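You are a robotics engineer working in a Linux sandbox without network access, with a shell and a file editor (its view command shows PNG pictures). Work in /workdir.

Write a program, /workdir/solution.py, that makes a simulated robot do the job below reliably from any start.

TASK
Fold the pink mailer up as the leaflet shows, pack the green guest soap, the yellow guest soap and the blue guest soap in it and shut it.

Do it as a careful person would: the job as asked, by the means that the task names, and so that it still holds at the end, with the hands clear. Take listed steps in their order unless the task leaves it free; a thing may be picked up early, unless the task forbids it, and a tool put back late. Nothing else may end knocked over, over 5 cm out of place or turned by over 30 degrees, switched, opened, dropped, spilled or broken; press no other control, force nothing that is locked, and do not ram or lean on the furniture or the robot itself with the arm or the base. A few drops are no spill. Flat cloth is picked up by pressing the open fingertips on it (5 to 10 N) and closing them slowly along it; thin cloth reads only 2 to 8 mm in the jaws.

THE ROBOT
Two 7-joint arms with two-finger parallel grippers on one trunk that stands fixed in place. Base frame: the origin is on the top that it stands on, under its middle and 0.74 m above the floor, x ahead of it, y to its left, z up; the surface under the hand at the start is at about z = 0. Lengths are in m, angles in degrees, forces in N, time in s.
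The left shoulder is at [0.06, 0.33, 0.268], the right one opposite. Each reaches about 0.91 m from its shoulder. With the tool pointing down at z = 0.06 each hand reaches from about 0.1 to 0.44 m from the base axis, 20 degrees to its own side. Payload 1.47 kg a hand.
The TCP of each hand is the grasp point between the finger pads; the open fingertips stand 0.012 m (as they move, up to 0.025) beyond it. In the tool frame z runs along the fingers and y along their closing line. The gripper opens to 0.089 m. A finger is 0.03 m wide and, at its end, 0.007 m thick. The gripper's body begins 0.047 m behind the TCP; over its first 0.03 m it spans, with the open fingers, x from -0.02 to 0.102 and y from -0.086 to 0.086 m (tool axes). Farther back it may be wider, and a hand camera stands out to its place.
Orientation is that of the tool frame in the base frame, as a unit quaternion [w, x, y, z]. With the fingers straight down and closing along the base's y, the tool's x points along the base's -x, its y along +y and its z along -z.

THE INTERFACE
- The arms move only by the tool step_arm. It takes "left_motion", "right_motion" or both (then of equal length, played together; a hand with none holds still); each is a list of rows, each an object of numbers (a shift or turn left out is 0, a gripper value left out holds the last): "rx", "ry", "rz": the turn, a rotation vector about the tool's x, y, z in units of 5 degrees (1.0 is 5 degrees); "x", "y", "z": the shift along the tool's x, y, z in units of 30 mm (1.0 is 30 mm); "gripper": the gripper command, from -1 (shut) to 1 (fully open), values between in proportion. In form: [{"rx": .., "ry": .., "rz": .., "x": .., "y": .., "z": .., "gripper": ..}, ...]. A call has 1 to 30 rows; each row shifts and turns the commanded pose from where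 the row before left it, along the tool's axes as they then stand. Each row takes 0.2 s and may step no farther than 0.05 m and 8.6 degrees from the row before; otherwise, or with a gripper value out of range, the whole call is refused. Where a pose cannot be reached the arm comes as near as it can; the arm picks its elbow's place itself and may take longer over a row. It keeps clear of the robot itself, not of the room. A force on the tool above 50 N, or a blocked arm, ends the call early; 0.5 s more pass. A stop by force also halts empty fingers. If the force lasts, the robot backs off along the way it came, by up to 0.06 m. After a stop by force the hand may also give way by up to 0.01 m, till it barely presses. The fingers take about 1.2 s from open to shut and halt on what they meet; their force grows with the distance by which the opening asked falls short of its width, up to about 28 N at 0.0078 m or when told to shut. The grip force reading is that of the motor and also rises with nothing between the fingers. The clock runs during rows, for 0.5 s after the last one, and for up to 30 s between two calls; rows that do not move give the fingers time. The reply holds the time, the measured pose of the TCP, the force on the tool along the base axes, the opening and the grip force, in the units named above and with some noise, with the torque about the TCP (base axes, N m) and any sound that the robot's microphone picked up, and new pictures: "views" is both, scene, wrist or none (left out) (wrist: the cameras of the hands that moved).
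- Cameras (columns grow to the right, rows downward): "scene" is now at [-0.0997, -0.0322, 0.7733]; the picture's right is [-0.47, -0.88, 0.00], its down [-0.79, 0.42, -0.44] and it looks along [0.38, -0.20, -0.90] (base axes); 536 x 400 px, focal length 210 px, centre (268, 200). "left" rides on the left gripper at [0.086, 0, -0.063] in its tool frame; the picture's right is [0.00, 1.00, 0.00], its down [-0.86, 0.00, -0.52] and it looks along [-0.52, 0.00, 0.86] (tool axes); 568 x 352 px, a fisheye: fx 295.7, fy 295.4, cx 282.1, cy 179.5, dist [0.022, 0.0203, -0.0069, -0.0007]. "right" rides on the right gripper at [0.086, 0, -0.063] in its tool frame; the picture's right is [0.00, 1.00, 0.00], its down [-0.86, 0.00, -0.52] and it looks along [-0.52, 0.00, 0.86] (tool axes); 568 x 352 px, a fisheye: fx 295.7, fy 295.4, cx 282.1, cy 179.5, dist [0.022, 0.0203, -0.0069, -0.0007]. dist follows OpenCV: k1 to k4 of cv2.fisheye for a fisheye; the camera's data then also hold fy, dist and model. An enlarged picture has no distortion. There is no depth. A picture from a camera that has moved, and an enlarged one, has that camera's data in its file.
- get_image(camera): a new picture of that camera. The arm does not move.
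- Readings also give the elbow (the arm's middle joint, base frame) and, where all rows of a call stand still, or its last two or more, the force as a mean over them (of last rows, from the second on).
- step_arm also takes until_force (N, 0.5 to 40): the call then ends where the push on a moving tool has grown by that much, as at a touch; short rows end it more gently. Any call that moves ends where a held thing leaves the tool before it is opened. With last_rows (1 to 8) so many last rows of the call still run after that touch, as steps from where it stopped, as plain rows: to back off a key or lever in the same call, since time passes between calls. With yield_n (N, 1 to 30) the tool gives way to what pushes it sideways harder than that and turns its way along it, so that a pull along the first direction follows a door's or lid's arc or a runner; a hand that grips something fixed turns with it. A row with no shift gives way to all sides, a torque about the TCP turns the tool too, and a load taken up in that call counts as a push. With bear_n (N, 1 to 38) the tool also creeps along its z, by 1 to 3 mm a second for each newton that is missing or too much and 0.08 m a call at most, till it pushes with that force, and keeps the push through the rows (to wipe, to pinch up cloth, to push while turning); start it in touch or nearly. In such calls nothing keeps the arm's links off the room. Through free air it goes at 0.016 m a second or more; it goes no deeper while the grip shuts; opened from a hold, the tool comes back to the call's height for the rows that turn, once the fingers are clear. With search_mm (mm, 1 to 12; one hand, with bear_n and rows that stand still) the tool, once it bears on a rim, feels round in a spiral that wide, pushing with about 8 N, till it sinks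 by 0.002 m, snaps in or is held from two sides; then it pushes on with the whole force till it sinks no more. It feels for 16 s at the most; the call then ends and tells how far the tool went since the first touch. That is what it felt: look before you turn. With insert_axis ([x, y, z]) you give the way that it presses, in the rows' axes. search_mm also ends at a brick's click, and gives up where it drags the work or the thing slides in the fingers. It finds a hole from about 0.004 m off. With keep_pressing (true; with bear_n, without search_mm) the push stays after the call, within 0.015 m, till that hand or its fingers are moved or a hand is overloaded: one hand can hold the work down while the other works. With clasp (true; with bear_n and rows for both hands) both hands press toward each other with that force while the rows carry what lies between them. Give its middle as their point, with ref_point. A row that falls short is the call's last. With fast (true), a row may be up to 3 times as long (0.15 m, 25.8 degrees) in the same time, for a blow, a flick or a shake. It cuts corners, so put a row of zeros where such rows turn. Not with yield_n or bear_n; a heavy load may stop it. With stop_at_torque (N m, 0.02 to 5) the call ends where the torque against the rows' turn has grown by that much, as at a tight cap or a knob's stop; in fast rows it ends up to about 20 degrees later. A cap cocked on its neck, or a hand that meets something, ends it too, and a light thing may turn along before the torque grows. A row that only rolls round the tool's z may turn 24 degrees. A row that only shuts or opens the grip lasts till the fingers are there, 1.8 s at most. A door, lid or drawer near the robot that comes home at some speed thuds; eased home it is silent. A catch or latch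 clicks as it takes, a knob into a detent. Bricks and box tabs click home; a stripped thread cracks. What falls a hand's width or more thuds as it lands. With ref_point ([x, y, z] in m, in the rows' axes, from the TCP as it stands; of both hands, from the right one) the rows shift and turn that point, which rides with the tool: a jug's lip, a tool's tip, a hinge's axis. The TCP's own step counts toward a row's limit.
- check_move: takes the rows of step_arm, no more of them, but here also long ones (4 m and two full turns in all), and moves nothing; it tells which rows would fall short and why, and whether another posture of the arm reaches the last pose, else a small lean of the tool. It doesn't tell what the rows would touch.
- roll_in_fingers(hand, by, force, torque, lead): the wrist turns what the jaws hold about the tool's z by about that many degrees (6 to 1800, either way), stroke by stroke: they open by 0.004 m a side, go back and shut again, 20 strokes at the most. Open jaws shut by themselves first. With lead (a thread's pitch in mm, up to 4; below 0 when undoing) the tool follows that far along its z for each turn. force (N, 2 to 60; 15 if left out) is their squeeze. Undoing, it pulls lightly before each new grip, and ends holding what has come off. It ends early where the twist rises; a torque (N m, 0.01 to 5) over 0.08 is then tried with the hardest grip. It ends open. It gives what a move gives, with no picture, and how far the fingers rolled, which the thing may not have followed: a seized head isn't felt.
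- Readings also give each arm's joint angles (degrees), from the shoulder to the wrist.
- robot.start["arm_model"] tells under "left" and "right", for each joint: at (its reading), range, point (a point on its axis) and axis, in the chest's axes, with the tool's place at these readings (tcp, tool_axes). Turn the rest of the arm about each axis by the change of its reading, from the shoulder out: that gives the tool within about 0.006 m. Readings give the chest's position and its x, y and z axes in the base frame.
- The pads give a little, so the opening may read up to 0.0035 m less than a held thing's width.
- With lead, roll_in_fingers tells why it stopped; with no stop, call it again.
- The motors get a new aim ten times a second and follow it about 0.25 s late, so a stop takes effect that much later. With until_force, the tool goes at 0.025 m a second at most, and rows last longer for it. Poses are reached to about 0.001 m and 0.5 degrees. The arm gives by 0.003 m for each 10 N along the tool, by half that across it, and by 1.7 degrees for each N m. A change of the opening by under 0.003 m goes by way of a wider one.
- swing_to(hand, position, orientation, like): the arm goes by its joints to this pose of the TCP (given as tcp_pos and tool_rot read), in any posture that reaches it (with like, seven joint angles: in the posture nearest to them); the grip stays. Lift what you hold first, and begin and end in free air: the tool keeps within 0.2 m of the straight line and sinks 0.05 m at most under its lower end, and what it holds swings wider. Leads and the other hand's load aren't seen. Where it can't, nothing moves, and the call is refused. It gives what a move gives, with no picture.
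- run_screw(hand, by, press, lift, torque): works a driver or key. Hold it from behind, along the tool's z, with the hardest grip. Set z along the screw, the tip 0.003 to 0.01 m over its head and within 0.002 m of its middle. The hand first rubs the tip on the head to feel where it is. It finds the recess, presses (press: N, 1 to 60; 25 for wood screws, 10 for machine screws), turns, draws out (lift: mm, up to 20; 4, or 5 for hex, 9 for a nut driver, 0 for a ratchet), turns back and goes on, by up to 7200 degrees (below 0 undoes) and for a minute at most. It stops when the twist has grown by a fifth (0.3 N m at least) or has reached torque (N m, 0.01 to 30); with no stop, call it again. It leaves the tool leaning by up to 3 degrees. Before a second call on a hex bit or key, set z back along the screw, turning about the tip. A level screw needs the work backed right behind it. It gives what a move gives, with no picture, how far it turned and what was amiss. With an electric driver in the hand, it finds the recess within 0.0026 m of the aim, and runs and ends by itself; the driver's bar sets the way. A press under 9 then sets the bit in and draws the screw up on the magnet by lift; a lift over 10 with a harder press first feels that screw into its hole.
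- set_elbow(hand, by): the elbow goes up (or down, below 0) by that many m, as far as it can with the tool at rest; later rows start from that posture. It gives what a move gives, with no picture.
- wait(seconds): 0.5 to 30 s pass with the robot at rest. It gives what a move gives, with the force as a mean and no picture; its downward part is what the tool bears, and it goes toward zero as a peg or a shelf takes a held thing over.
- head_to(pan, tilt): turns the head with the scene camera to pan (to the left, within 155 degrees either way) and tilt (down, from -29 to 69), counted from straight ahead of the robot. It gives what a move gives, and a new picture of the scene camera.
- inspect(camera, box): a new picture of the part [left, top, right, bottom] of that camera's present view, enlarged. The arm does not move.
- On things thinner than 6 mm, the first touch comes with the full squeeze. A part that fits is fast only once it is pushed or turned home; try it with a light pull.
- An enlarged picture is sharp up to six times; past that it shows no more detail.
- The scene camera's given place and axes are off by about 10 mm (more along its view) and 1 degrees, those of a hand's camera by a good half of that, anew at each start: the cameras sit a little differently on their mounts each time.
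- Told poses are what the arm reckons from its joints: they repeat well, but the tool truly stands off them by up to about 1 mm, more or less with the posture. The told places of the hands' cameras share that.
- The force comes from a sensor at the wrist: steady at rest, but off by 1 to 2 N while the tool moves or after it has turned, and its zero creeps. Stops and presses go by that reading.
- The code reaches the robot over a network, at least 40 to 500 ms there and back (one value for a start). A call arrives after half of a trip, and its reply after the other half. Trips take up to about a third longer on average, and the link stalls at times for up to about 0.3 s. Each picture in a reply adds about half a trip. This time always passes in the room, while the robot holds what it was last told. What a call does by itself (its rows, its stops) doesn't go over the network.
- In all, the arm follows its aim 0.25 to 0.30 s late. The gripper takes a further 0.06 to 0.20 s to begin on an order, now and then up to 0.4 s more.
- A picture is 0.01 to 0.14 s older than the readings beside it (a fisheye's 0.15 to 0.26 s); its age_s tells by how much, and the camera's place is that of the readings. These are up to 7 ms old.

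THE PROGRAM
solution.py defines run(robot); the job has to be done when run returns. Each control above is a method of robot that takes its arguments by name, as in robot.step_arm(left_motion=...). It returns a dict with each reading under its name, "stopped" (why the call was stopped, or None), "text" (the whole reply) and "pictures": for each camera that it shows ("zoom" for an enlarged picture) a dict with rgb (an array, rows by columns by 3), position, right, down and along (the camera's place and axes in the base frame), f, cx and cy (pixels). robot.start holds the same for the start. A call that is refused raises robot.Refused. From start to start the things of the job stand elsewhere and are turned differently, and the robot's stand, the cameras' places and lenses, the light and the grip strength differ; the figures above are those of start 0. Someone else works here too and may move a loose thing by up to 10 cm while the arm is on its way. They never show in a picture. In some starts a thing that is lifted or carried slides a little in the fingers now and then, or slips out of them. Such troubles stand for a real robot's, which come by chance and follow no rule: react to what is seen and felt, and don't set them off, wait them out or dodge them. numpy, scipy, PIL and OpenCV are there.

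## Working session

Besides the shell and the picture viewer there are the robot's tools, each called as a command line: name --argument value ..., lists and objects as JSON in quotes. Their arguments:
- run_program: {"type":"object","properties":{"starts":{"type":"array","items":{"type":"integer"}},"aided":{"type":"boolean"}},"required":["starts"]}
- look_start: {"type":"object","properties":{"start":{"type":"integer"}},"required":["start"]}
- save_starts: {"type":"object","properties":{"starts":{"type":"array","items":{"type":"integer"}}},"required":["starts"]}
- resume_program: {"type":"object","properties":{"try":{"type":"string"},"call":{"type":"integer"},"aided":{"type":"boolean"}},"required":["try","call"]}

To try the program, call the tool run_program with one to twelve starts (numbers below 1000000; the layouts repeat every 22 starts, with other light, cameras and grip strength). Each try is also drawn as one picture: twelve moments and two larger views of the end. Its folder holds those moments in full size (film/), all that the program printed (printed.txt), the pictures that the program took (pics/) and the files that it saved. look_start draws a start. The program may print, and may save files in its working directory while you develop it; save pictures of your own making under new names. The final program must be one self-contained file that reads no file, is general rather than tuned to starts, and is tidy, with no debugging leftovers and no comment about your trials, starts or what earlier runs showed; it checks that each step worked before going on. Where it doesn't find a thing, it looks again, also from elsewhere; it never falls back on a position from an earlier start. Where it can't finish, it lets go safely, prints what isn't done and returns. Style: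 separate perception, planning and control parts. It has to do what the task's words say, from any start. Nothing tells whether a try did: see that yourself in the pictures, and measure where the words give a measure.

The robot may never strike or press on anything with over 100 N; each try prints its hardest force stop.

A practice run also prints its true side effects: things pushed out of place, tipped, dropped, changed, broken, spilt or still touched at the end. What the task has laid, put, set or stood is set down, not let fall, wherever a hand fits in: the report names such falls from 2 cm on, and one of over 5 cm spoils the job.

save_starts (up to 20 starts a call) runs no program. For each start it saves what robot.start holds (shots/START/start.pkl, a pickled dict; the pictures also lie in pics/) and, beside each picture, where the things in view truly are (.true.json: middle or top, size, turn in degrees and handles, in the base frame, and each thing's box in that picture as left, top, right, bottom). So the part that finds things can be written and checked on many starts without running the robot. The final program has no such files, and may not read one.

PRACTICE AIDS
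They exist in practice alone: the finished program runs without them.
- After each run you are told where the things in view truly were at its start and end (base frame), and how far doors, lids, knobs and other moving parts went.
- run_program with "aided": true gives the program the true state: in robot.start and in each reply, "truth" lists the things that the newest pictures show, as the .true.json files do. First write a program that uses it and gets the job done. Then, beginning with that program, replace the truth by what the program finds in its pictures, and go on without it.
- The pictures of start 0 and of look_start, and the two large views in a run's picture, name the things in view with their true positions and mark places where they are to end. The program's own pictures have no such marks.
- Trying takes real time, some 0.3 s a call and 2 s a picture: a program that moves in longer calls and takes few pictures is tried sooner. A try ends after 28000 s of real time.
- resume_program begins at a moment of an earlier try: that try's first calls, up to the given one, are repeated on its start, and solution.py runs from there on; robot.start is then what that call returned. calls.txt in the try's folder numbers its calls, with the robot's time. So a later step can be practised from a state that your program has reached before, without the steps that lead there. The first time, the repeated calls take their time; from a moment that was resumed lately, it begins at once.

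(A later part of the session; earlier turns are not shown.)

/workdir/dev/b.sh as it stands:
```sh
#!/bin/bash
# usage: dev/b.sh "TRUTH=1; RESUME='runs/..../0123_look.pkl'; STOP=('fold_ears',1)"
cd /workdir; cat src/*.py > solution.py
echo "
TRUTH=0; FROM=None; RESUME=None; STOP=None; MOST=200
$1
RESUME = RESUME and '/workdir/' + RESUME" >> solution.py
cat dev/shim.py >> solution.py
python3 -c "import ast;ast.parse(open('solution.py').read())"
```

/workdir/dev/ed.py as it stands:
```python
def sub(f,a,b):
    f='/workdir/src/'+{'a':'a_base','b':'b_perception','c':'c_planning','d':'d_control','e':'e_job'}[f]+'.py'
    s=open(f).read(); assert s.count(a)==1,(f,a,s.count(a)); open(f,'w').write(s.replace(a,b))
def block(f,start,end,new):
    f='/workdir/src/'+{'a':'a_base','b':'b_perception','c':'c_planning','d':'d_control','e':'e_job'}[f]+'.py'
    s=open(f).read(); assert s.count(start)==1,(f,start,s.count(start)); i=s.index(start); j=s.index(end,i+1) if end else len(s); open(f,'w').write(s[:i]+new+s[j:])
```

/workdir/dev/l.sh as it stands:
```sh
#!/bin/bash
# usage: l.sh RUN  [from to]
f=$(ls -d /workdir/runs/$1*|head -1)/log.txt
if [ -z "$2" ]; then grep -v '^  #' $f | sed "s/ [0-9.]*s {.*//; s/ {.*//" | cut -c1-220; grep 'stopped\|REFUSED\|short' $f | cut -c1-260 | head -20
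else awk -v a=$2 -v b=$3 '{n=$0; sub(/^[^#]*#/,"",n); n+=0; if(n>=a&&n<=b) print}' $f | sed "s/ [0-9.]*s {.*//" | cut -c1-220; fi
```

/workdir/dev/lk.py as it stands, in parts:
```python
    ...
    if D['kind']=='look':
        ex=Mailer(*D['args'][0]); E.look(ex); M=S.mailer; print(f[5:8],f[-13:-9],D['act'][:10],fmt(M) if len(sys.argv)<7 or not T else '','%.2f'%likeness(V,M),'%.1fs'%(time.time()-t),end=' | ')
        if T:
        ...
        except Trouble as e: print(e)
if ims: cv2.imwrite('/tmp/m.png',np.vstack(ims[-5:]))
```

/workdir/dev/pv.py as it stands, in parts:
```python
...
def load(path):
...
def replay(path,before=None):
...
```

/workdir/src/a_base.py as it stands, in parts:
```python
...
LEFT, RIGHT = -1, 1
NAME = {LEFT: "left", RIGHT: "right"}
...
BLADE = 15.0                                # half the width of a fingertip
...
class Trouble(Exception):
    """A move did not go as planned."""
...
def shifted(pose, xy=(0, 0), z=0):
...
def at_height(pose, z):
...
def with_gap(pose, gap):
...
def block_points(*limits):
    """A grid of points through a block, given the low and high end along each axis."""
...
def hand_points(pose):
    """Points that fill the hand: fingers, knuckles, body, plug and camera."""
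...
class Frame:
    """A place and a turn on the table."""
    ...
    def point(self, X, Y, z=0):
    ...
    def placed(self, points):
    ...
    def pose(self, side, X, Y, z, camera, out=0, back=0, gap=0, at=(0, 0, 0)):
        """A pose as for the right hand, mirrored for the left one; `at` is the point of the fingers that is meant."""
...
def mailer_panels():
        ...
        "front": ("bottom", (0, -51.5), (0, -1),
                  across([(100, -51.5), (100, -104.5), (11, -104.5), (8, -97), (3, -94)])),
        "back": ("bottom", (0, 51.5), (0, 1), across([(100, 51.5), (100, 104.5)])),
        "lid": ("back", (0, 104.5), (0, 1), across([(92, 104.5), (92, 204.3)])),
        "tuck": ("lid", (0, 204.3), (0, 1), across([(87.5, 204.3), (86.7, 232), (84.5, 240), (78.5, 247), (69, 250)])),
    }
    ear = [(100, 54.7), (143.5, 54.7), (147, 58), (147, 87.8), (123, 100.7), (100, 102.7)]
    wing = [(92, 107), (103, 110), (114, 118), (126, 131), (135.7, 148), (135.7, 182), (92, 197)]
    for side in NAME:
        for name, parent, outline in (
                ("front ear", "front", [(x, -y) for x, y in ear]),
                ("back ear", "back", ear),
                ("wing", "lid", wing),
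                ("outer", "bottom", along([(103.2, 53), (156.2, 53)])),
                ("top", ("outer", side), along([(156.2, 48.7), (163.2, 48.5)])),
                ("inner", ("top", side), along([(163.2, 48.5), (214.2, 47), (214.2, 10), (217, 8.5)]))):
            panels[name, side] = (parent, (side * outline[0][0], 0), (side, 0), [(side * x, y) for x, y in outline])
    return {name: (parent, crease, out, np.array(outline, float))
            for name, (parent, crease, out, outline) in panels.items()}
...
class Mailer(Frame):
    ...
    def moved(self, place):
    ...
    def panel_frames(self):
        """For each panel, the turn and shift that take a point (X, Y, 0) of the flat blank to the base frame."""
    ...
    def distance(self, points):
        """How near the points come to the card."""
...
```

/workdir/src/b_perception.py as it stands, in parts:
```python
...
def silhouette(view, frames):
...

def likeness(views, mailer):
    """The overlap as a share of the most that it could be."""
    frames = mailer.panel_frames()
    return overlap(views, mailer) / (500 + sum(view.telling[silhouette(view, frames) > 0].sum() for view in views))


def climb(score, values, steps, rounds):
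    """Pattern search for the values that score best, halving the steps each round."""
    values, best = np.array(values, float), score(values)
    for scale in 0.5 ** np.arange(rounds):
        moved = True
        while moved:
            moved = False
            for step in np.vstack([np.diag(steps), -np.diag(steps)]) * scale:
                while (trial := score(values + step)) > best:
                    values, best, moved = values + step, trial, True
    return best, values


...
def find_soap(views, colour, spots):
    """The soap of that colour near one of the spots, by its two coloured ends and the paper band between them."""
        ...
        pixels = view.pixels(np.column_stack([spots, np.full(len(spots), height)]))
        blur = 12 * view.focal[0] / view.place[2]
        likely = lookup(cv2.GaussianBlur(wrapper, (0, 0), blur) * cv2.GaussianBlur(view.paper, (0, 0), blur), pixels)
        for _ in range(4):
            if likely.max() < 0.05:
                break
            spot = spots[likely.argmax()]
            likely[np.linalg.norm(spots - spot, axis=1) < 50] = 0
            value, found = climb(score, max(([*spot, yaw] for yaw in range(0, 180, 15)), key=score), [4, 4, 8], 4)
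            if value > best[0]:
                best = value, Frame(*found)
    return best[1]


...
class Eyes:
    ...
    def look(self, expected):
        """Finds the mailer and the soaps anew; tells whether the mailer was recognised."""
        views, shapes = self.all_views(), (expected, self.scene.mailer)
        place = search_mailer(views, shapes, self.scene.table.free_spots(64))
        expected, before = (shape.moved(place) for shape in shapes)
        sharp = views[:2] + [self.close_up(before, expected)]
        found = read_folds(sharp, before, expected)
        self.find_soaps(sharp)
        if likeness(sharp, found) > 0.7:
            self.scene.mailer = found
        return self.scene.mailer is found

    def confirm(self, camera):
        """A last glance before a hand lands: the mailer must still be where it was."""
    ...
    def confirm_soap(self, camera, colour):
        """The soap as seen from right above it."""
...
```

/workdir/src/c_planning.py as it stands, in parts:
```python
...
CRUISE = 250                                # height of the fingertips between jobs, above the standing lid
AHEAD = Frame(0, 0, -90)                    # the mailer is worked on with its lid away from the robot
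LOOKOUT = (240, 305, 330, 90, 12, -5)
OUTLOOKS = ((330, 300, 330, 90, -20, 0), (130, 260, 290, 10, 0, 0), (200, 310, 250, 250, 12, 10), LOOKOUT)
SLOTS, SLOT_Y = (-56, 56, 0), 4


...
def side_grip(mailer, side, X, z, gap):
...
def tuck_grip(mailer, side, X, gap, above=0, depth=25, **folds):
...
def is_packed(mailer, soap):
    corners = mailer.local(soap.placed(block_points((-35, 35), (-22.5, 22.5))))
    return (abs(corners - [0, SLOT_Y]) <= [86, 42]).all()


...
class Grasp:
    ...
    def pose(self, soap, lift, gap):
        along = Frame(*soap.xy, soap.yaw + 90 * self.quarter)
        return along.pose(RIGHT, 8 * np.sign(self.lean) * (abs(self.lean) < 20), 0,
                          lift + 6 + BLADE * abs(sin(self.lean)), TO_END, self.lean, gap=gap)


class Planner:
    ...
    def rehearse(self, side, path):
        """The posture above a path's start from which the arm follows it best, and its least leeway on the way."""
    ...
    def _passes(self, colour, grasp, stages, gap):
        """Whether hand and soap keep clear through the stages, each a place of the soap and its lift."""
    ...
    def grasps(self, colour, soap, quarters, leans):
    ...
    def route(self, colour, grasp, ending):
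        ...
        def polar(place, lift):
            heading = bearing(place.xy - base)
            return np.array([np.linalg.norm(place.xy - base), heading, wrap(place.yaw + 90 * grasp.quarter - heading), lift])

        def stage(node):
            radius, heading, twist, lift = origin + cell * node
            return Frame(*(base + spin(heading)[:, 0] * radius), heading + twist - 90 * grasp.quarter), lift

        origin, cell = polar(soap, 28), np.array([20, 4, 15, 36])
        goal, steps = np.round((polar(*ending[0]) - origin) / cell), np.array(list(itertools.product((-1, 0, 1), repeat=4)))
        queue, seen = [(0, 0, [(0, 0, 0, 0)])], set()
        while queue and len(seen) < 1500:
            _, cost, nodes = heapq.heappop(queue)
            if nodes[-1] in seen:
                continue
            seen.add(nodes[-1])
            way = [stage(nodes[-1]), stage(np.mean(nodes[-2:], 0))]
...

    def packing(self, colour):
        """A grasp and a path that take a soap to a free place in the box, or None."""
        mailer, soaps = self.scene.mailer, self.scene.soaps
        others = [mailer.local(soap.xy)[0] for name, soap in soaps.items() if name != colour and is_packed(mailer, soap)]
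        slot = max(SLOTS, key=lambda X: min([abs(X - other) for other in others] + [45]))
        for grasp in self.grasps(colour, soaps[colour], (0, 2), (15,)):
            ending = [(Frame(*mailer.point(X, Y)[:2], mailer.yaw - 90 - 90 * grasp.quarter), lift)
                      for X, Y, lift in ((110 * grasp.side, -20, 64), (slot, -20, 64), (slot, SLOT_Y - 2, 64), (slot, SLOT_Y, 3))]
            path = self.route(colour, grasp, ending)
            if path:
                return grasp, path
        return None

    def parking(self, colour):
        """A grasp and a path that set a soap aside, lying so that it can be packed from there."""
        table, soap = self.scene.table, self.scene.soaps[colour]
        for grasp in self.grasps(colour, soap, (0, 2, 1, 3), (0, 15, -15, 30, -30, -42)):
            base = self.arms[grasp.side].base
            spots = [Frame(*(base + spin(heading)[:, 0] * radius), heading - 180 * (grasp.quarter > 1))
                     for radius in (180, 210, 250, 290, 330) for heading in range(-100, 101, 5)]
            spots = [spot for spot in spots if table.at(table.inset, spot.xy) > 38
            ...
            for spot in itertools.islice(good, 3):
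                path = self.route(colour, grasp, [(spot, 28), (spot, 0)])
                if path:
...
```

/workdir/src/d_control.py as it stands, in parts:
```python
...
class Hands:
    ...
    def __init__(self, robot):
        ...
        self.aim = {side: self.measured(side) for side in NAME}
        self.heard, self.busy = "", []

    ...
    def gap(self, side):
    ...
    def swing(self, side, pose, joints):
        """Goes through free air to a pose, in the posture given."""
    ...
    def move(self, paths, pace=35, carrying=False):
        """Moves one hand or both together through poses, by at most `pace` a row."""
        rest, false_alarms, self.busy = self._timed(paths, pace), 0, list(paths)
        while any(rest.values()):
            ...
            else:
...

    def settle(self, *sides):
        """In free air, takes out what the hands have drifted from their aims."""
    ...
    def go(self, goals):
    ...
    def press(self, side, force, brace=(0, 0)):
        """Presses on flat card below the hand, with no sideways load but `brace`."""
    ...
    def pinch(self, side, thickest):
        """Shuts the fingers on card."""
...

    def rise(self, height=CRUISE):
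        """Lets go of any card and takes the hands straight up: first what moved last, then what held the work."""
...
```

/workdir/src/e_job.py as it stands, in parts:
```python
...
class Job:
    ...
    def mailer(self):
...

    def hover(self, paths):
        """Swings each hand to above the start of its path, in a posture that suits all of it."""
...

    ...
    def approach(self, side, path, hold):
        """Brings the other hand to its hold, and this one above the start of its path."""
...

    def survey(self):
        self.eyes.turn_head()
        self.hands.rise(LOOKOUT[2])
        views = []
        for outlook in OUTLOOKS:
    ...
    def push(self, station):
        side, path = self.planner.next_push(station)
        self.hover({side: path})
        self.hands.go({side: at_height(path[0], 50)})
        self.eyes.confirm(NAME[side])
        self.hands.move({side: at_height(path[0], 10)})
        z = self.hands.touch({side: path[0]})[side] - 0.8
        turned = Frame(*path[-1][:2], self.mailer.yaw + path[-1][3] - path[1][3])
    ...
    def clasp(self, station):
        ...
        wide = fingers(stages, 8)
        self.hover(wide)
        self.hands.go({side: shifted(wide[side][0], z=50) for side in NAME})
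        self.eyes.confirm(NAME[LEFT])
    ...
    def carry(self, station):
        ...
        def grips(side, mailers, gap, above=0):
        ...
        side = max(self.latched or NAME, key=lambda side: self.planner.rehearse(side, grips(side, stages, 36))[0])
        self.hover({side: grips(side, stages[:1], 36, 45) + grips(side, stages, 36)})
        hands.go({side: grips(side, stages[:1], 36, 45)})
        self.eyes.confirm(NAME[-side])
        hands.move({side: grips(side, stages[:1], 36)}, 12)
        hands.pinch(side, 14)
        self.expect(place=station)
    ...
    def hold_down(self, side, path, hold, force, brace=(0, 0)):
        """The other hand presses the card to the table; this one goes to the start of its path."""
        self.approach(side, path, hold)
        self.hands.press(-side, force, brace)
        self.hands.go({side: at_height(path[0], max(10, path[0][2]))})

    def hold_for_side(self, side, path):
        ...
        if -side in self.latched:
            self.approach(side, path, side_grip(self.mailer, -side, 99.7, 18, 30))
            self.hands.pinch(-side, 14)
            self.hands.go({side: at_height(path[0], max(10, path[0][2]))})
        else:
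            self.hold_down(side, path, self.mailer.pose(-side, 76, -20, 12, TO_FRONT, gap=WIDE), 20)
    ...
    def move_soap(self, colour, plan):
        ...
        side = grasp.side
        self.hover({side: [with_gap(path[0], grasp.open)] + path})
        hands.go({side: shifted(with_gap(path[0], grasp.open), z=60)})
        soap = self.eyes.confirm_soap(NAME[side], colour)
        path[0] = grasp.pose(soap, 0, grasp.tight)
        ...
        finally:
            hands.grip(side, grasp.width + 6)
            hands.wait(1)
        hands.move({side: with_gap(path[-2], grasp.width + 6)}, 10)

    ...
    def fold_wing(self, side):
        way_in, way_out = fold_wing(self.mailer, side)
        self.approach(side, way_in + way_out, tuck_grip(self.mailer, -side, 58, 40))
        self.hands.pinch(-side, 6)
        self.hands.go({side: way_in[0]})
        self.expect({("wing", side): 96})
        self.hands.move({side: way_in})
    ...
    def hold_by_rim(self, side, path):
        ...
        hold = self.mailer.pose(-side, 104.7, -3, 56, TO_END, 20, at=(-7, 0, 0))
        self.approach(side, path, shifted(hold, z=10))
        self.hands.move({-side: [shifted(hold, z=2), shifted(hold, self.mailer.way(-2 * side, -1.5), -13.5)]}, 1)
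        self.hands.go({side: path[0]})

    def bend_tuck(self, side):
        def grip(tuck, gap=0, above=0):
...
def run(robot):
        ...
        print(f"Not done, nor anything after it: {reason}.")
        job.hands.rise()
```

```bash
cd /workdir && python3 - <<'E'
exec(open('dev/pv.py').read())
D,S,P=load('runs/077_start16/0536_look.pkl')
M=S.mailer
for g in P.grasps('blue',S.soaps['blue'],(0,2),(15,)):
    print(g.side,g.quarter)
    for X,Y,l in ((110,-20,64),(150,-20,64),(180,-20,64),(180,-20,28),(200,0,28)):
        f=Frame(*M.point(X,Y)[:2],M.yaw-90-90*g.quarter); hp=hand_points(g.pose(f,l,45)); ld=f.placed(block_points((-35, 35), (-22.5, 22.5), (l, l + 20)))
        print(X,Y,l,P._passes('blue',g,[(f,l)],45),M.distance(hp).min(),M.distance(ld).min())
E
grep -A1 "LOOK" runs/077*/log.txt | grep TRUE | sed 's/.*{//' | cut -c40-; python3 dev/lk.py runs/077*/*confirm_soap.pkl; dev/l.sh 077 562 565; dev/l.sh 077 542 545
```

```text
1 2
110 -20 64 False 16.67554117251948 7.904578141474767
150 -20 64 True 21.98782469481363 23.943625200647034
180 -20 64 True 47.07805721875422 44.18089882831204
180 -20 28 True 38.2769181900204 52.06072605852413
200 0 28 True 51.17951363598308 63.31148486121782
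62], 'b': [229, -391, 160]}
62], 'b': [227, -390, 160]}
62], 'b': [229, -391, 159]}
62], 'b': [226, -390, 160]}
62], 'b': [227, -390, 160]}
62], 'b': [227, -391, 160]}
62], 'b': [227, -391, 160]}
62], 'b': [225, -390, 160]}
62], 'b': [225, -390, 160]}
62], 'b': [225, -390, 160]}
62], 'b': [225, -390, 160]}
62], 'b': [225, -391, 160]}
62], 'b': [227, -390, 159]}
blue (array([-2.2,  0.3]), 0.0)
blue (array([-2.5, -0.4]), 1.0)
blue (array([-2.3, -0.9]), 1.0)
blue (array([-2.1, -0.2]), 1.0)
blue (array([-2.5, -0.4]), 1.0)
blue (array([-2.3, -0.9]), 1.0)
blue (array([-2.8, -1. ]), 1.0)
blue (array([-2.8, -1. ]), 1.0)
blue (array([-2.3, -0.9]), 1.0)
the blue soap is no longer where it was
blue (array([-3.6, -0.3]), 0.0)
blue (array([-2.2, -1.3]), 2.0)
  #562 step_ t1274 l[-186.7,50.2,329.9] F[-2,0,2] g0.0 r[445.3,-20.4,10.6] F[0,1,1] g45.6 
  #563 wait t1276 l[-186.7,50.2,329.9] F[-2,0,2] g0.0 r[445.3,-20.4,10.6] F[0,1,1] g45.6 
  #564 step_ t1279 l[-186.7,50.1,329.9] F[-2,0,2] g0.0 r[446.4,-20.6,38.2] F[0,1,0] g37.5 stopped in row 8 (right hand): the held thing left the tool; the commanded pose is now the measured one
  #565 step_ t1280 l[-186.7,50.2,329.9] F[-2,0,2] g0.0 r[446.7,-20.3,38.0] F[0,2,1] g51.6 
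  #542 step_ t1223 l[-186.6,50.4,329.9] F[-2,0,1] g0.0 r[447.3,-20.1,10.7] F[0,2,0] g45.3 
  #543 wait t1225 l[-186.6,50.4,329.9] F[-2,0,2] g0.0 r[447.3,-20.1,10.7] F[0,2,0] g45.3 
  #544 step_ t1228 l[-186.6,50.4,329.9] F[-2,1,2] g0.0 r[446.5,-21.5,38.9] F[0,2,0] g45.3 
  #545 step_ t1229 l[-186.6,50.4,329.9] F[-2,1,2] g0.0 r[446.4,-21.9,18.6] F[1,2,0] g45.3 
```

```bash
cd /workdir && python3 - <<'E'
exec(open('dev/pv.py').read())
fs=sorted(glob.glob('runs/077*/*confirm_soap.pkl'))[8:11]
ims=[]
for f in fs:
    D,E,V=replay(f); v=V[0]; print(D['before'][1]['blue']); s=find_soap(V,'blue',np.array(D['before'][1]['blue'][:2])+block_points((-11,11),(-11,11))); print(s and (s.xy,s.yaw))
    ims.append(np.hstack([v.rgb[:,:,::-1],np.uint8(255*np.dstack([v.wrapper['blue'],v.mat*.4,v.paper]))]))
cv2.imwrite('/tmp/m.png',np.vstack(ims[:2]))
E
```

```text
(np.float64(225.0), np.float64(-389.0), 158.0)
(array([ 227.5, -390. ]), 161.0)
(np.float64(226.5), np.float64(-389.5), 160.0)
(array([ 232.5, -390. ]), 133.0)
(np.float64(226.0), np.float64(-389.0), 160.0)
(array([ 228.5, -391. ]), 160.0)
```

View /tmp/m.png

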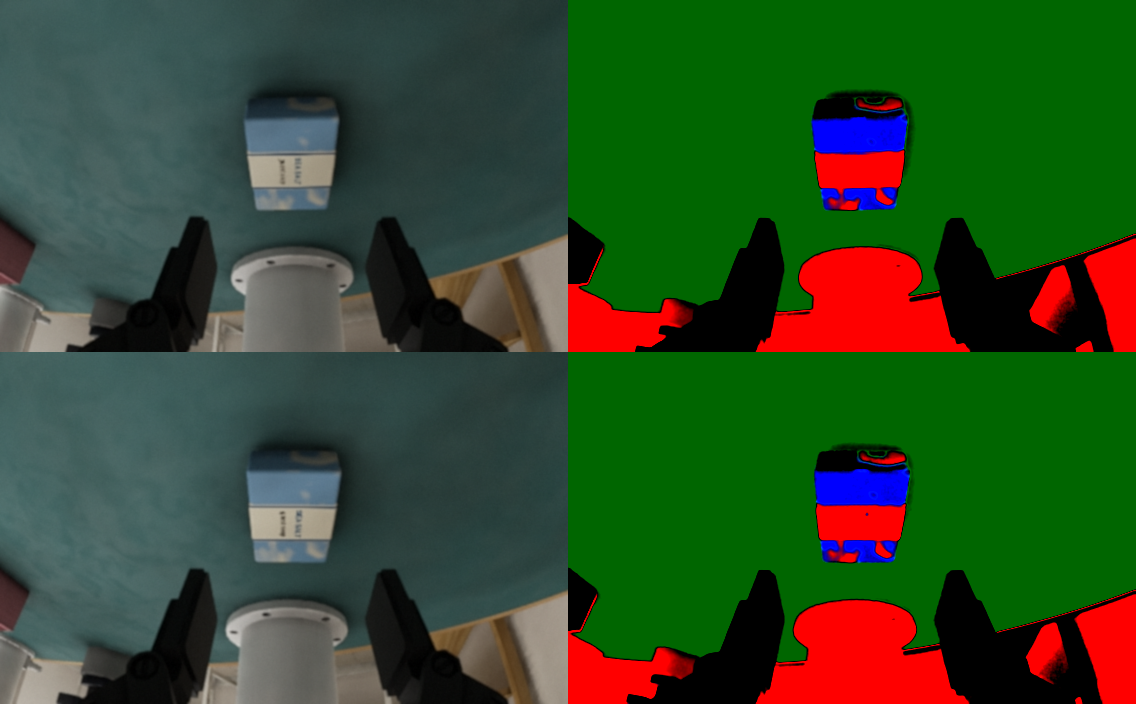

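```bash
cd /workdir && python3 - <<'E'
import sys; sys.path.insert(0,'dev')
from ed import *
sub('b','''            value, found = climb(score, max(([*spot, yaw] for yaw in range(0, 180, 15)), key=score), [4, 4, 8], 4)
            if value > best[0]:
                best = value, Frame(*found)
''','''            for start in sorted(([*spot, yaw] for yaw in range(0, 180, 15)), key=score)[-4:]:
                value, found = climb(score, start, [4, 4, 8], 4)
                if value > best[0]:
                    best = value, Frame(*found)
''')
block('c','        origin, cell = polar(soap, 28)','    def packing','''        origin, cell = polar(soap, LOW_LIFT), np.array([20, 4, 15, HIGH_LIFT - LOW_LIFT])
        goal, steps = np.round((polar(*ending[0]) - origin) / cell), np.array(list(itertools.product((-1, 0, 1), repeat=4)))
        queue, seen = [(0, 0, [(0, 0, 0, 0)])], set()
        while queue and len(seen) < 1500:
            _, cost, nodes = heapq.heappop(queue)
            last = nodes[-1]
            if last in seen or cost and is_clear(last) and not is_clear(np.mean(nodes[-2:], 0)):
                continue
            seen.add(last)
            if cost and not is_clear(last):
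                continue
            if (last == goal).all():
                stages = [(soap, 0), (soap, LOW_LIFT), *map(stage, nodes[1:-1]), *ending]
                path = [grasp.pose(place, lift, grasp.tight) for place, lift in stages]
                return path if self.rehearse(grasp.side, path)[0] > 0 else None
            for node in last + steps[last[3] + steps[:, 3] >= 0]:
                spent = cost + np.linalg.norm(node - last) + 0.3 * node[3] ** 2
                heapq.heappush(queue, (spent + 3 * np.linalg.norm(node - goal), spent, nodes + [tuple(node)]))
        return None

''')
sub('c','''        origin, cell = polar(soap, LOW_LIFT)''','''        def is_clear(node):
            return self._passes(colour, grasp, [stage(node)], grasp.width)

        origin, cell = polar(soap, LOW_LIFT)''')
sub('c','''((110 * grasp.side, -20, 64), (slot, -20, 64), (slot, SLOT_Y - 2, 64), (slot, SLOT_Y, 3))]''','''((140 * grasp.side, -20, HIGH_LIFT), (slot, -10, HIGH_LIFT),
                                         (slot, SLOT_Y - 2, HIGH_LIFT), (slot, SLOT_Y, 3))]''')
sub('c','[(spot, 28), (spot, 0)]','[(spot, LOW_LIFT), (spot, 0)]')
sub('c','''SLOTS, SLOT_Y = (-56, 56, 0), 4
''','''SLOTS, SLOT_Y = (-56, 56, 0), 4             # where the soaps lie in the box
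LOW_LIFT, HIGH_LIFT = 28, 70                # a soap is carried over the table and over the box's wall
''')
E
python3 - <<'E'
exec(open('/workdir/dev/pv.py').read())
D,S,P=load('/workdir/runs/077_start16/0536_look.pkl')
for c,st in (('blue',1),('green',-1),('yellow',-1)):
    S.mailer=S.mailer.moved(P.stations[st]); t=time.time(); r=P.packing(c); print(c,r and len(r[1]),time.time()-t)
E
dev/b.sh "RESUME='runs/076_start16/0532_look.pkl'; MOST=18"
```

```text
blue 24 0.36127328872680664
green None 0.0026972293853759766
yellow 26 0.40813279151916504
```

resume_program --try "076_start16" --call 532 --aided true

```text
start 16: the program ran to its end; ended at 1486 s after 142 calls; force stops 0; side effects: none; picture: runs/078_start16/film.png
truly, at the start (base frame, m): pink mailer middle [0.143, -0.045, 0.002], turned -88.0 degrees; green guest soap middle [0.342, 0.171, 0.01], turned -135.0 degrees; pink mailer inside top [0.147, -0.045, 0.003], turned -88.0 degrees; yellow guest soap middle [0.182, 0.256, 0.01], turned 6.0 degrees; blue guest soap middle [0.217, -0.326, 0.01], turned 120.0 degrees; mailer leaflet middle [0.503, -0.093, 0.133], turned -92.0 degrees; coffee soap bar middle [0.378, 0.33, 0.029], turned -92.0 degrees; pink mailer right lid wing middle [0.303, -0.15, 0.002], turned to 0.0 degrees (shut 90.0, open 0.0); pink mailer left lid wing middle [0.294, 0.072, 0.002], turned to 0.0 degrees (shut 90.0, open 0.0); pink mailer right back ear middle [0.225, -0.164, 0.002], turned to 0.0 degrees (shut 90.0, open 0.0); pink mailer tuck flap middle [0.371, -0.036, 0.002], turned to -0.0 degrees (shut 90.0, open 0.0); pink mailer lid middle [0.298, -0.039, 0.002], turned to -0.0 degrees (shut 90.0, open 0.0); pink mailer back wall middle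 [0.222, -0.042, 0.002], turned to -0.0 degrees (shut 90.0, open 0.0); pink mailer left back ear middle [0.215, 0.08, 0.002], turned to 0.0 degrees (shut 90.0, open 0.0); pink mailer right outer wall middle [0.149, -0.175, 0.002], turned to -0.0 degrees (shut 90.0, open 0.0); pink mailer right wall top middle [0.15, -0.205, 0.002], turned to 0.0 degrees (shut 90.0, open 0.0)
truly, at the end (base frame, m): pink mailer middle [0.254, -0.06, 0.002], turned -90.0 degrees; green guest soap middle [0.26, -0.062, 0.013], turned -179.0 degrees; pink mailer inside top [0.258, -0.06, 0.003], turned -90.0 degrees; yellow guest soap middle [0.26, -0.12, 0.013], turned 1.0 degrees; blue guest soap middle [0.261, -0.004, 0.013], turned 1.0 degrees; pink mailer right lid wing middle [0.309, -0.171, 0.105], turned to 1.5 degrees (shut 90.0, open 0.0); pink mailer tuck flap middle [0.311, -0.06, 0.177], turned to 1.2 degrees (shut 90.0, open 0.0); coffee soap bar middle [0.378, 0.33, 0.029], turned -92.0 degrees; pink mailer right wall top middle [0.255, -0.161, 0.055], turned to 84.9 degrees (shut 90.0, open 0.0); pink mailer lid middle [0.309, -0.06, 0.104], turned to -0.1 degrees (shut 90.0, open 0.0); pink mailer right outer wall middle [0.255, -0.164, 0.028], turned to 89.5 degrees (shut 90.0, open 0.0); pink mailer right inner wall middle [0.255, -0.157, 0.029], turned to 94.3 degrees (shut 90.0, open 0.0); pink mailer left lid wing middle [0.308, 0.051, 0.105], turned to 0.0 degrees (shut 90.0, open 0.0); pink mailer right front ear middle [0.225, -0.161, 0.027], turned to 89.4 degrees (shut 90.0, open 0.0); mailer leaflet middle [0.503, -0.093, 0.133], turned -92.0 degrees; pink mailer left wall top middle [0.253, 0.04, 0.055], turned to 86.5 degrees (shut 90.0, open 0.0)
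truly, parts that move: pink mailer right lid wing turns from 90 (shut) to 0 (open) degrees: 0 at the start, 0 to 1.5 on the way, 1.5 at the end; pink mailer left lid wing turns from 90 (shut) to 0 (open) degrees: 0 at the start, 0 to 0 on the way, 0 at the end; pink mailer right back ear turns from 90 (shut) to 0 (open) degrees: 0 at the start, 0 to 89.4 on the way, 89.4 at the end; pink mailer tuck flap turns from 90 (shut) to 0 (open) degrees: -0 at the start, -0 to 1.2 on the way, 1.2 at the end; pink mailer lid turns from 90 (shut) to 0 (open) degrees: -0 at the start, -0.1 to -0 on the way, -0.1 at the end; pink mailer back wall turns from 90 (shut) to 0 (open) degrees: -0 at the start, -0 to 88.3 on the way, 88.3 at the end; pink mailer left back ear turns from 90 (shut) to 0 (open) degrees: 0 at the start, 0 to 0 on the way, 0 at the end; pink mailer right outer wall turns from 90 (shut) to 0 (open) degrees: -0 at the start, -0 to 89.5 on the way, 89.5 at the end
pack next: stopped in row 10 (left hand): the held thing left the tool; the commanded pose is now the measured one
Not done, nor anything after it: finding the mailer again.
```

```bash
cd /workdir && sed -i 's/| cut -c1-220; grep/| sed -E "s\/ [lr]([FB]E|O|T|I)=(8[4-9]|9[0-4])\\\\b\/\/g" | cut -c1-220; grep/; s/grep .stopped.|REFUSED.|short. $f |/grep "stopped\\\\|REFUSED\\\\|short" $f | grep -v TROUBLE | sed "s\/; the commanded.*\/\/" |/' dev/l.sh; dev/l.sh 078
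```

```text
LOOK #536 (256,53,-89.7) F=91 B=89
TRUE      (255,53,-89.9) F=91 B=88
ACT #536 pack_next [1]
LOOK #558 (255,55,-90.5) F=91 B=88
TRUE      (255,55,-90.7) F=91 B=88
ACT #558 carry [[255.0, -55.0]]
LOOK #574 (256,-56,-90.1) F=91 B=89
TRUE      (255,-56,-89.8) F=91 B=88
ACT #574 pack_next [-1]
LOOK #596 (255,-60,-89.5) F=91 B=89
TRUE      (254,-60,-89.6) F=91 B=88
ACT #596 pack_next [-1]
LOOK #616 (255,-61,-89.4) F=90 B=89
TRUE      (254,-60,-89.6) F=90 B=88
ACT #616 pack_next [-1]
TROUBLE stopped in row 10 (left hand): the held thing left the tool; the commanded pose is now the measured one [('pack_next', 1745), ('move_soap', 1767), ('set_down', 1405), ('move', 1344)]
LOOK #633 (255,-61,-89.4) F=90 B=89
TRUE      (254,-60,-89.6) F=90 B=88
ACT #633 pack_next [-1]
LOOK #655 (255,-61,-89.4) F=90 B=89
TRUE      (254,-60,-89.6) F=90 B=88
LOOK #661 (255,-61,-89.4) F=90 B=89
TRUE      (254,-60,-89.4) F=90 B=89
LOOK #667 (255,-61,-89.4) F=90 B=89
TRUE      (254,-60,-89.5) F=90 B=88
LOOK #673 (255,-61,-89.4) F=90 B=89
TRUE      (254,-60,-89.4) F=90 B=89
  #624 step_ t1382 l[-439.8,30.3,37.7] F[-2,0,1] g36.9 r[179.7,48.1,330.6] F[0,1,1] g0.0 stopped in row 10 (left hand): the held thing left the tool
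```

```bash
cd /workdir && dev/l.sh 078 579 591 | cut -c1-66; grep "TRUE" runs/078*/log.txt | sed 's/.*{//' | sed -n 4,7p;  grep "LOOK" runs/078*/log.txt | sed 's/.*{//' | sed -n 4,10p
```

```text
  #579 step_ t1290 l[-513.0,29.2,9.7] F[-2,0,1] g65.7 r[183.3,49.7
  #580 step_ t1292 l[-513.9,29.1,10.6] F[-2,0,2] g45.3 r[183.4,49.
  #581 wait t1294 l[-513.9,29.0,10.6] F[-2,0,2] g45.3 r[183.4,49.7
  #582 step_ t1300 l[-360.5,50.6,39.1] F[-1,0,0] g45.3 r[183.4,49.
  #583 step_ t1307 l[-148.3,-6.0,81.6] F[1,-1,-1] g45.3 r[183.4,49
  #584 step_ t1312 l[56.5,-5.9,81.0] F[1,0,-1] g45.3 r[183.4,49.7,
  #585 step_ t1315 l[56.5,-4.6,21.8] F[1,0,-1] g45.3 r[183.4,49.7,
  #586 step_ t1317 l[56.9,-4.0,14.5] F[0,0,1] g45.3 r[183.4,49.7,3
  #587 step_ t1319 l[57.2,-3.2,13.9] F[0,-1,3] g50.4 r[183.4,49.7,
  #588 wait t1321 l[57.1,-3.2,13.9] F[0,-1,3] g50.4 r[183.4,49.7,3
  #589 step_ t1323 l[56.3,-6.0,80.2] F[1,-1,-1] g50.7 r[183.3,49.7
  #590 step_ t1326 l[56.2,-6.0,251.1] F[1,0,-1] g50.4 r[183.3,49.7
  #591 step_ t1327 l[56.2,-5.8,250.9] F[1,-1,0] g0.0 r[183.4,49.7,
'g': [272, 356, 13], 'y': [260, -115, 0], 'b': [260, -5, 1]}
'g': [264, 385, 15], 'y': [260, -115, 0], 'b': [260, -5, 1]}
'g': [264, 383, 16], 'y': [260, -115, 0], 'b': [260, -5, 1]}
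'g': [260, -62, -179], 'y': [260, -120, 1], 'b': [261, -4, 1]}
'g': [271, 354, 12], 'b': [262, -4, 0], 'y': [260, -116, -1]}
'b': [262, -4, 180], 'y': [260, -116, -1], 'g': [264, 382, 14]}
'b': [262, -4, 0], 'y': [260, -116, 179], 'g': [264, 380, 14]}
'b': [262, -4, 0], 'y': [262, -120, 178], 'g': [262, -62, 182]}
'b': [263, -4, -1], 'y': [260, -119, 179], 'g': [262, -62, 1]}
'b': [262, -4, 182], 'y': [260, -118, 179], 'g': [260, -60, 181]}
'b': [262, -4, 0], 'y': [262, -120, -2], 'g': [262, -62, 182]}
```

```bash
cd /workdir && python3 - <<'E'
import sys; sys.path.insert(0,'dev')
from ed import *
block('b','def likeness','def climb','''def is_recognised(views, mailer):
    """Whether the silhouette covers mostly pink, and hardly any of the mat."""
    masks = [silhouette(view, mailer.panel_frames()) > 0 for view in views]
    pink, mat = np.hstack([[(view.pink * view.telling)[mask], view.mat[mask]] for view, mask in zip(views, masks)])
    return len(pink) > 2000 and pink.mean() > 0.55 and mat.mean() < 0.06


''')
sub('b','likeness(sharp, found) > 0.7','is_recognised(sharp, found)')
sub('c','lift + 6 + BLADE','lift + 7 + BLADE')
E
cat >> dev/pv.py <<'E'
def likeness(views,mailer):
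    masks = [silhouette(view, mailer.panel_frames()) > 0 for view in views]
    pink, mat = np.hstack([[(view.pink * view.telling)[mask], view.mat[mask]] for view, mask in zip(views, masks)])
    return pink.mean(),mat.mean()
E
sed -i "s/'%.2f'%likeness/'%.2f %.3f'%likeness/" dev/lk.py
python3 dev/lk.py runs/065*/0182_look.pkl runs/075*/0523_look.pkl runs/078*/06[3-7]*_look.pkl;  dev/b.sh "RESUME='runs/078_start16/0655_look.pkl'; MOST=14"
```

```text
065 0182 clasp  0.90 0.000 1.7s | [0.7 1. ] 0.1 
075 0523 lock_side  0.00 0.989 1.6s | [-134.7 -168.7] 14.8 L+7 lI-3 rFE-4 rBE-4 rO+108 rT+16
078 0633 pack_next  0.77 0.000 1.6s | [0.4 0.9] 0.1 rT+2 rI-4
078 0655 pack_next  0.70 0.000 1.5s | [-0.   0.8] 0.1 rT+2 rI-4
078 0661 pack_next  0.69 0.000 1.5s | [0.1 0.7] -0.1 L+2 rT+2 rI-4
078 0667 pack_next  0.64 0.000 1.9s | [0.1 0.6] 0.1 lI-3 rT+2 rI-4
078 0673 pack_next  0.71 0.000 2.0s | [0.2 0.6] 0.0 L+2 rT+2 rI-4
```

resume_program --try "078_start16" --call 655 --aided true

```text
start 16: the program ran to its end; ended at 1813 s after 185 calls; force stops 0; side effects: none; picture: runs/079_start16/film.png
truly, at the start (base frame, m): pink mailer middle [0.143, -0.045, 0.002], turned -88.0 degrees; green guest soap middle [0.342, 0.171, 0.01], turned -135.0 degrees; pink mailer inside top [0.147, -0.045, 0.003], turned -88.0 degrees; yellow guest soap middle [0.182, 0.256, 0.01], turned 6.0 degrees; blue guest soap middle [0.217, -0.326, 0.01], turned 120.0 degrees; mailer leaflet middle [0.503, -0.093, 0.133], turned -92.0 degrees; coffee soap bar middle [0.378, 0.33, 0.029], turned -92.0 degrees; pink mailer right lid wing middle [0.303, -0.15, 0.002], turned to 0.0 degrees (shut 90.0, open 0.0); pink mailer left lid wing middle [0.294, 0.072, 0.002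], turned to 0.0 degrees (shut 90.0, open 0.0); pink mailer right back ear middle [0.225, -0.164, 0.002], turned to 0.0 degrees (shut 90.0, open 0.0); pink mailer tuck flap middle [0.371, -0.036, 0.002], turned to -0.0 degrees (shut 90.0, open 0.0); pink mailer lid middle [0.298, -0.039, 0.002], turned to -0.0 degrees (shut 90.0, open 0.0); pink mailer back wall middle [0.222, -0.042, 0.002], turned to -0.0 degrees (shut 90.0, open 0.0); pink mailer left back ear middle [0.215, 0.08, 0.002], turned to 0.0 degrees (shut 90.0, open 0.0); pink mailer right outer wall middle [0.149, -0.175, 0.002], turned to -0.0 degrees (shut 90.0, open 0.0); pink mailer right wall top middle [0.15, -0.205, 0.002], turned to 0.0 degrees (shut 90.0, open 0.0)
truly, at the end (base frame, m): pink mailer middle [0.245, -0.133, 0.002], turned -90.0 degrees; green guest soap middle [0.25, -0.134, 0.013], turned -180.0 degrees; pink mailer inside top [0.249, -0.133, 0.003], turned -90.0 degrees; yellow guest soap middle [0.251, -0.195, 0.013], turned 2.0 degrees; blue guest soap middle [0.253, -0.071, 0.013], turned -2.0 degrees; pink mailer tuck flap middle [0.293, -0.132, 0.176], turned to 23.0 degrees (shut 90.0, open 0.0); pink mailer left lid wing middle [0.281, -0.042, 0.106], turned to 94.4 degrees (shut 90.0, open 0.0); pink mailer left wall top middle [0.245, -0.032, 0.055], turned to 84.8 degrees (shut 90.0, open 0.0); pink mailer lid middle [0.3, -0.132, 0.104], turned to 0.4 degrees (shut 90.0, open 0.0); pink mailer left inner wall middle [0.245, -0.036, 0.029], turned to 94.4 degrees (shut 90.0, open 0.0); pink mailer left outer wall middle [0.244, -0.029, 0.028], turned to 89.5 degrees (shut 90.0, open 0.0); pink mailer left front ear middle [0.214, -0.033, 0.027], turned to 89.5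 degrees (shut 90.0, open 0.0); pink mailer right lid wing middle [0.282, -0.223, 0.106], turned to 95.0 degrees (shut 90.0, open 0.0); pink mailer front wall middle [0.193, -0.133, 0.028], turned to 88.0 degrees (shut 90.0, open 0.0); pink mailer back wall middle [0.298, -0.132, 0.028], turned to 87.8 degrees (shut 90.0, open 0.0); pink mailer right wall top middle [0.246, -0.233, 0.055], turned to 85.2 degrees (shut 90.0, open 0.0)
truly, parts that move: pink mailer right lid wing turns from 90 (shut) to 0 (open) degrees: 0 at the start, 0 to 161.9 on the way, 95 at the end; pink mailer left lid wing turns from 90 (shut) to 0 (open) degrees: 0 at the start, 0 to 162.6 on the way, 94.4 at the end; pink mailer right back ear turns from 90 (shut) to 0 (open) degrees: 0 at the start, 0 to 89.4 on the way, 89.4 at the end; pink mailer tuck flap turns from 90 (shut) to 0 (open) degrees: -0 at the start, -0 to 29 on the way, 23 at the end; pink mailer lid turns from 90 (shut) to 0 (open) degrees: -0 at the start, -1.1 to 0.7 on the way, 0.4 at the end; pink mailer back wall turns from 90 (shut) to 0 (open) degrees: -0 at the start, -0 to 88.3 on the way, 87.8 at the end; pink mailer left back ear turns from 90 (shut) to 0 (open) degrees: 0 at the start, 0 to 89.4 on the way, 89.4 at the end; pink mailer right outer wall turns from 90 (shut) to 0 (open) degrees: -0 at the start, -0 to 89.8 on the way, 89.5 at the end
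pack next: no soap can be set aside
pack next: no soap can be set aside
pack next: no soap can be set aside
pack next: no soap can be set aside
pack next: no soap can be set aside
Not done, nor anything after it: stopped in row 11 (left hand): the arm was blocked (hand on the other arm); the commanded pose is now the measured one.
```

```bash
cd /workdir && dev/l.sh 079
```

```text
LOOK #659 (257,-61,-89.4) F=91 B=89
TRUE      (256,-61,-89.3) F=91 B=88
ACT #659 pack_next [-1]
LOOK #680 (257,-61,-89.4) F=90 B=89
TRUE      (256,-61,-89.3) F=90 B=88
ACT #680 carry [[255.0, 55.0]]
LOOK #696 (255,54,-90.0) F=90 B=88
TRUE      (254,54,-90.0) F=90 B=88
ACT #696 pack_next [1]
TROUBLE no soap can be set aside [('pack_next', 1749), ('park_one', 1738)]
LOOK #700 (255,54,-90.0) F=90 B=88
TRUE      (254,54,-90.0) F=90 B=88
ACT #700 pack_next [1]
TROUBLE no soap can be set aside [('pack_next', 1749), ('park_one', 1738)]
LOOK #704 (255,54,-90.0) F=91 B=88 L=2
TRUE      (254,54,-90.0) F=91 B=88
ACT #704 carry [[255.0, -55.0]]
LOOK #720 (256,-55,-89.9) F=91 B=89
TRUE      (255,-55,-89.8) F=91 B=88
ACT #720 pack_next [-1]
TROUBLE no soap can be set aside [('pack_next', 1749), ('park_one', 1738)]
LOOK #724 (256,-55,-89.8) F=91 B=89
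TRUE      (255,-55,-89.8) F=91 B=88
ACT #724 pack_next [-1]
TROUBLE no soap can be set aside [('pack_next', 1749), ('park_one', 1738)]
LOOK #728 (256,-55,-89.8) F=91 B=89
TRUE      (255,-55,-89.8) F=91 B=88
ACT #728 carry [[255.0, 55.0]]
LOOK #744 (256,56,-90.0) F=90 B=89
TRUE      (255,56,-90.1) F=90 B=88 lI=95
ACT #744 pack_next [1]
TROUBLE no soap can be set aside [('pack_next', 1749), ('park_one', 1738)]
LOOK #748 (256,55,-90.0) F=91 B=88
TRUE      (255,56,-90.1) F=91 B=88 lI=95
ACT #748 fold_wing [1]
LOOK #770 (256,55,-89.8) F=91 B=88 rW=99
TRUE      (255,56,-89.8) F=91 B=88 lI=95 rW=95
ACT #770 carry [[255.0, -55.0]]
LOOK #786 (256,-56,-90.0) F=91 B=88 rW=99
TRUE      (255,-56,-89.9) F=91 B=88 rW=95
ACT #786 fold_wing [-1]
LOOK #807 (255,-56,-89.9) F=90 B=88 lW=97 rW=99
TRUE      (254,-56,-90.1) F=90 B=88 lW=96 rW=95
ACT #807 carry [[245.0, -130.0]]
LOOK #823 (245,-131,-89.8) F=91 B=88 lW=98 rW=99
TRUE      (244,-131,-89.9) F=88 B=88 lW=94 rW=95
ACT #823 bend_tuck [1]
  #838 step_ t1808 l[-125.9,-11.0,216.7] F[0,0,0] g0.0 r[-27.2,21.6,276.8] F[1,2,1] g30.0 stopped in row 11 (left hand): the arm was blocked (hand on the other arm)
```

```bash
cd /workdir && python3 - <<'E'
import sys; sys.path.insert(0,'dev')
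from ed import *
block('d','    def rise(self',None,'''    def rise(self, side, height=CRUISE):
        """Lets go of any card and takes the hand straight up."""
        if self.aim[side][2] < height - 1:
            if self.aim[side][6] < 25 and self.gap(side) > 0.8:
                self.grip(side, max(30, self.gap(side) + 15))
            self.move({side: [shifted(self.aim[side], z=z) for z in (4, 8, 14)] + [at_height(self.aim[side], height)]})

    def worker_first(self):
        """The hand that moved last, then the one that may still be holding the work."""
        return self.busy, -self.busy
''')
sub('d','self.heard, self.busy = "", []','self.heard, self.busy = "", LEFT')
sub('d','0, list(paths)','0, min(paths)')
block('e','    def hover(self','    def survey','''    def hover(self, side, path):
        """Swings a hand to above the start of a path, in a posture that suits all of it."""
        leeway, joints = self.planner.rehearse(side, path)
        if leeway < -10:
            raise Trouble("the arm has no room for that")
        self.hands.swing(side, at_height(path[0], max(CRUISE, path[0][2])), joints)

    def reach(self, side, path):
        self.hover(side, path)
        self.hands.go({side: at_height(path[0], max(10, path[0][2]))})

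    def land(self, side, path):
        """Comes down on the mailer at the start of a path, after a last glance from just above it."""
        self.reach(side, [shifted(path[0], z=45)] + path)
        self.eyes.confirm(NAME[-side])
        self.hands.move({side: path[0]}, 12)
        self.hands.settle(side)

    def withdraw(self, outlook=LOOKOUT):
        for side in self.hands.worker_first():
            pose = AHEAD.pose(side, *outlook)
            if not np.array_equal(pose, self.hands.aim[side]):
                self.hands.rise(side)
                self.hover(side, [pose])

''')
sub('e','''        self.hands.rise(LOOKOUT[2])
''','''        for side in NAME:
            self.hands.rise(side, LOOKOUT[2])
''')
sub('e','''        self.hover({side: path})
        self.hands.go({side: at_height(path[0], 50)})
        self.eyes.confirm(NAME[side])
        self.hands.move({side: at_height(path[0], 10)})
''','''        self.land(side, [at_height(path[0], 10)] + path)
''')
sub('e','''        self.hover(wide)
''','''        for side in NAME:
            self.hover(side, wide[side])
''')
sub('e','''        self.hover({side: grips(side, stages[:1], 36, 45) + grips(side, stages, 36)})
        hands.go({side: grips(side, stages[:1], 36, 45)})
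        self.eyes.confirm(NAME[-side])
        hands.move({side: grips(side, stages[:1], 36)}, 12)
''','''        self.land(side, grips(side, stages[:1], 36, 30) + grips(side, stages, 36))
        hands.move({side: grips(side, stages[:1], 36)}, 12)
''')
sub('e','''        self.approach(side, path, hold)
        self.hands.press(-side, force, brace)
        self.hands.go({side: at_height(path[0], max(10, path[0][2]))})
''','''        self.land(-side, [hold])
        self.hands.press(-side, force, brace)
        self.reach(side, path)
''')
sub('e','''            self.approach(side, path, side_grip(self.mailer, -side, 99.7, 18, 30))
            self.hands.pinch(-side, 14)
            self.hands.go({side: at_height(path[0], max(10, path[0][2]))})
''','''            self.land(-side, [side_grip(self.mailer, -side, 99.7, 18, 30)])
            self.hands.pinch(-side, 14)
            self.reach(side, path)
''')
sub('e','''        self.hover({side: [with_gap(path[0], grasp.open)] + path})
        hands.go({side: shifted(with_gap(path[0], grasp.open), z=60)})
''','''        self.reach(side, [shifted(with_gap(path[0], grasp.open), z=60)] + path)
''')
sub('e','''            hands.grip(side, grasp.width + 6)''','''            hands.grip(side, grasp.width + 5)''')
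sub('e','path[-2], grasp.width + 6','path[-2], grasp.width + 5')
sub('e','''        self.approach(side, way_in + way_out, tuck_grip(self.mailer, -side, 58, 40))
        self.hands.pinch(-side, 6)
        self.hands.go({side: way_in[0]})
''','''        self.land(-side, [tuck_grip(self.mailer, -side, 58, 40)])
        self.hands.pinch(-side, 6)
        self.reach(side, way_in + way_out)
''')
sub('e','''        self.approach(side, path, shifted(hold, z=10))
''','''        self.land(-side, [shifted(hold, z=10)])
''')
sub('e','''        self.hands.go({side: path[0]})
''','''        self.reach(side, path)
''')
sub('e','''        job.hands.rise()''','''        for side in job.hands.worker_first():
            job.hands.rise(side)''')
sub('c','lift + 7 + BLADE','lift + 9 + BLADE')
sub('c','(-56, 56, 0), 4 ','(-55, 55, 0), 4 ')
sub('c','<= [86, 42]','<= [87, 46]')
E
grep -n "approach\|hover(" src/e_job.py; dev/b.sh "RESUME='runs/079_start16/0823_look.pkl'; FROM='bending'; MOST=8
Job.pack=lambda self:None"
```

```text
123:    def hover(self, side, path):
131:        self.hover(side, path)
146:                self.hover(side, [pose])
178:            self.hover(side, wide[side])
```

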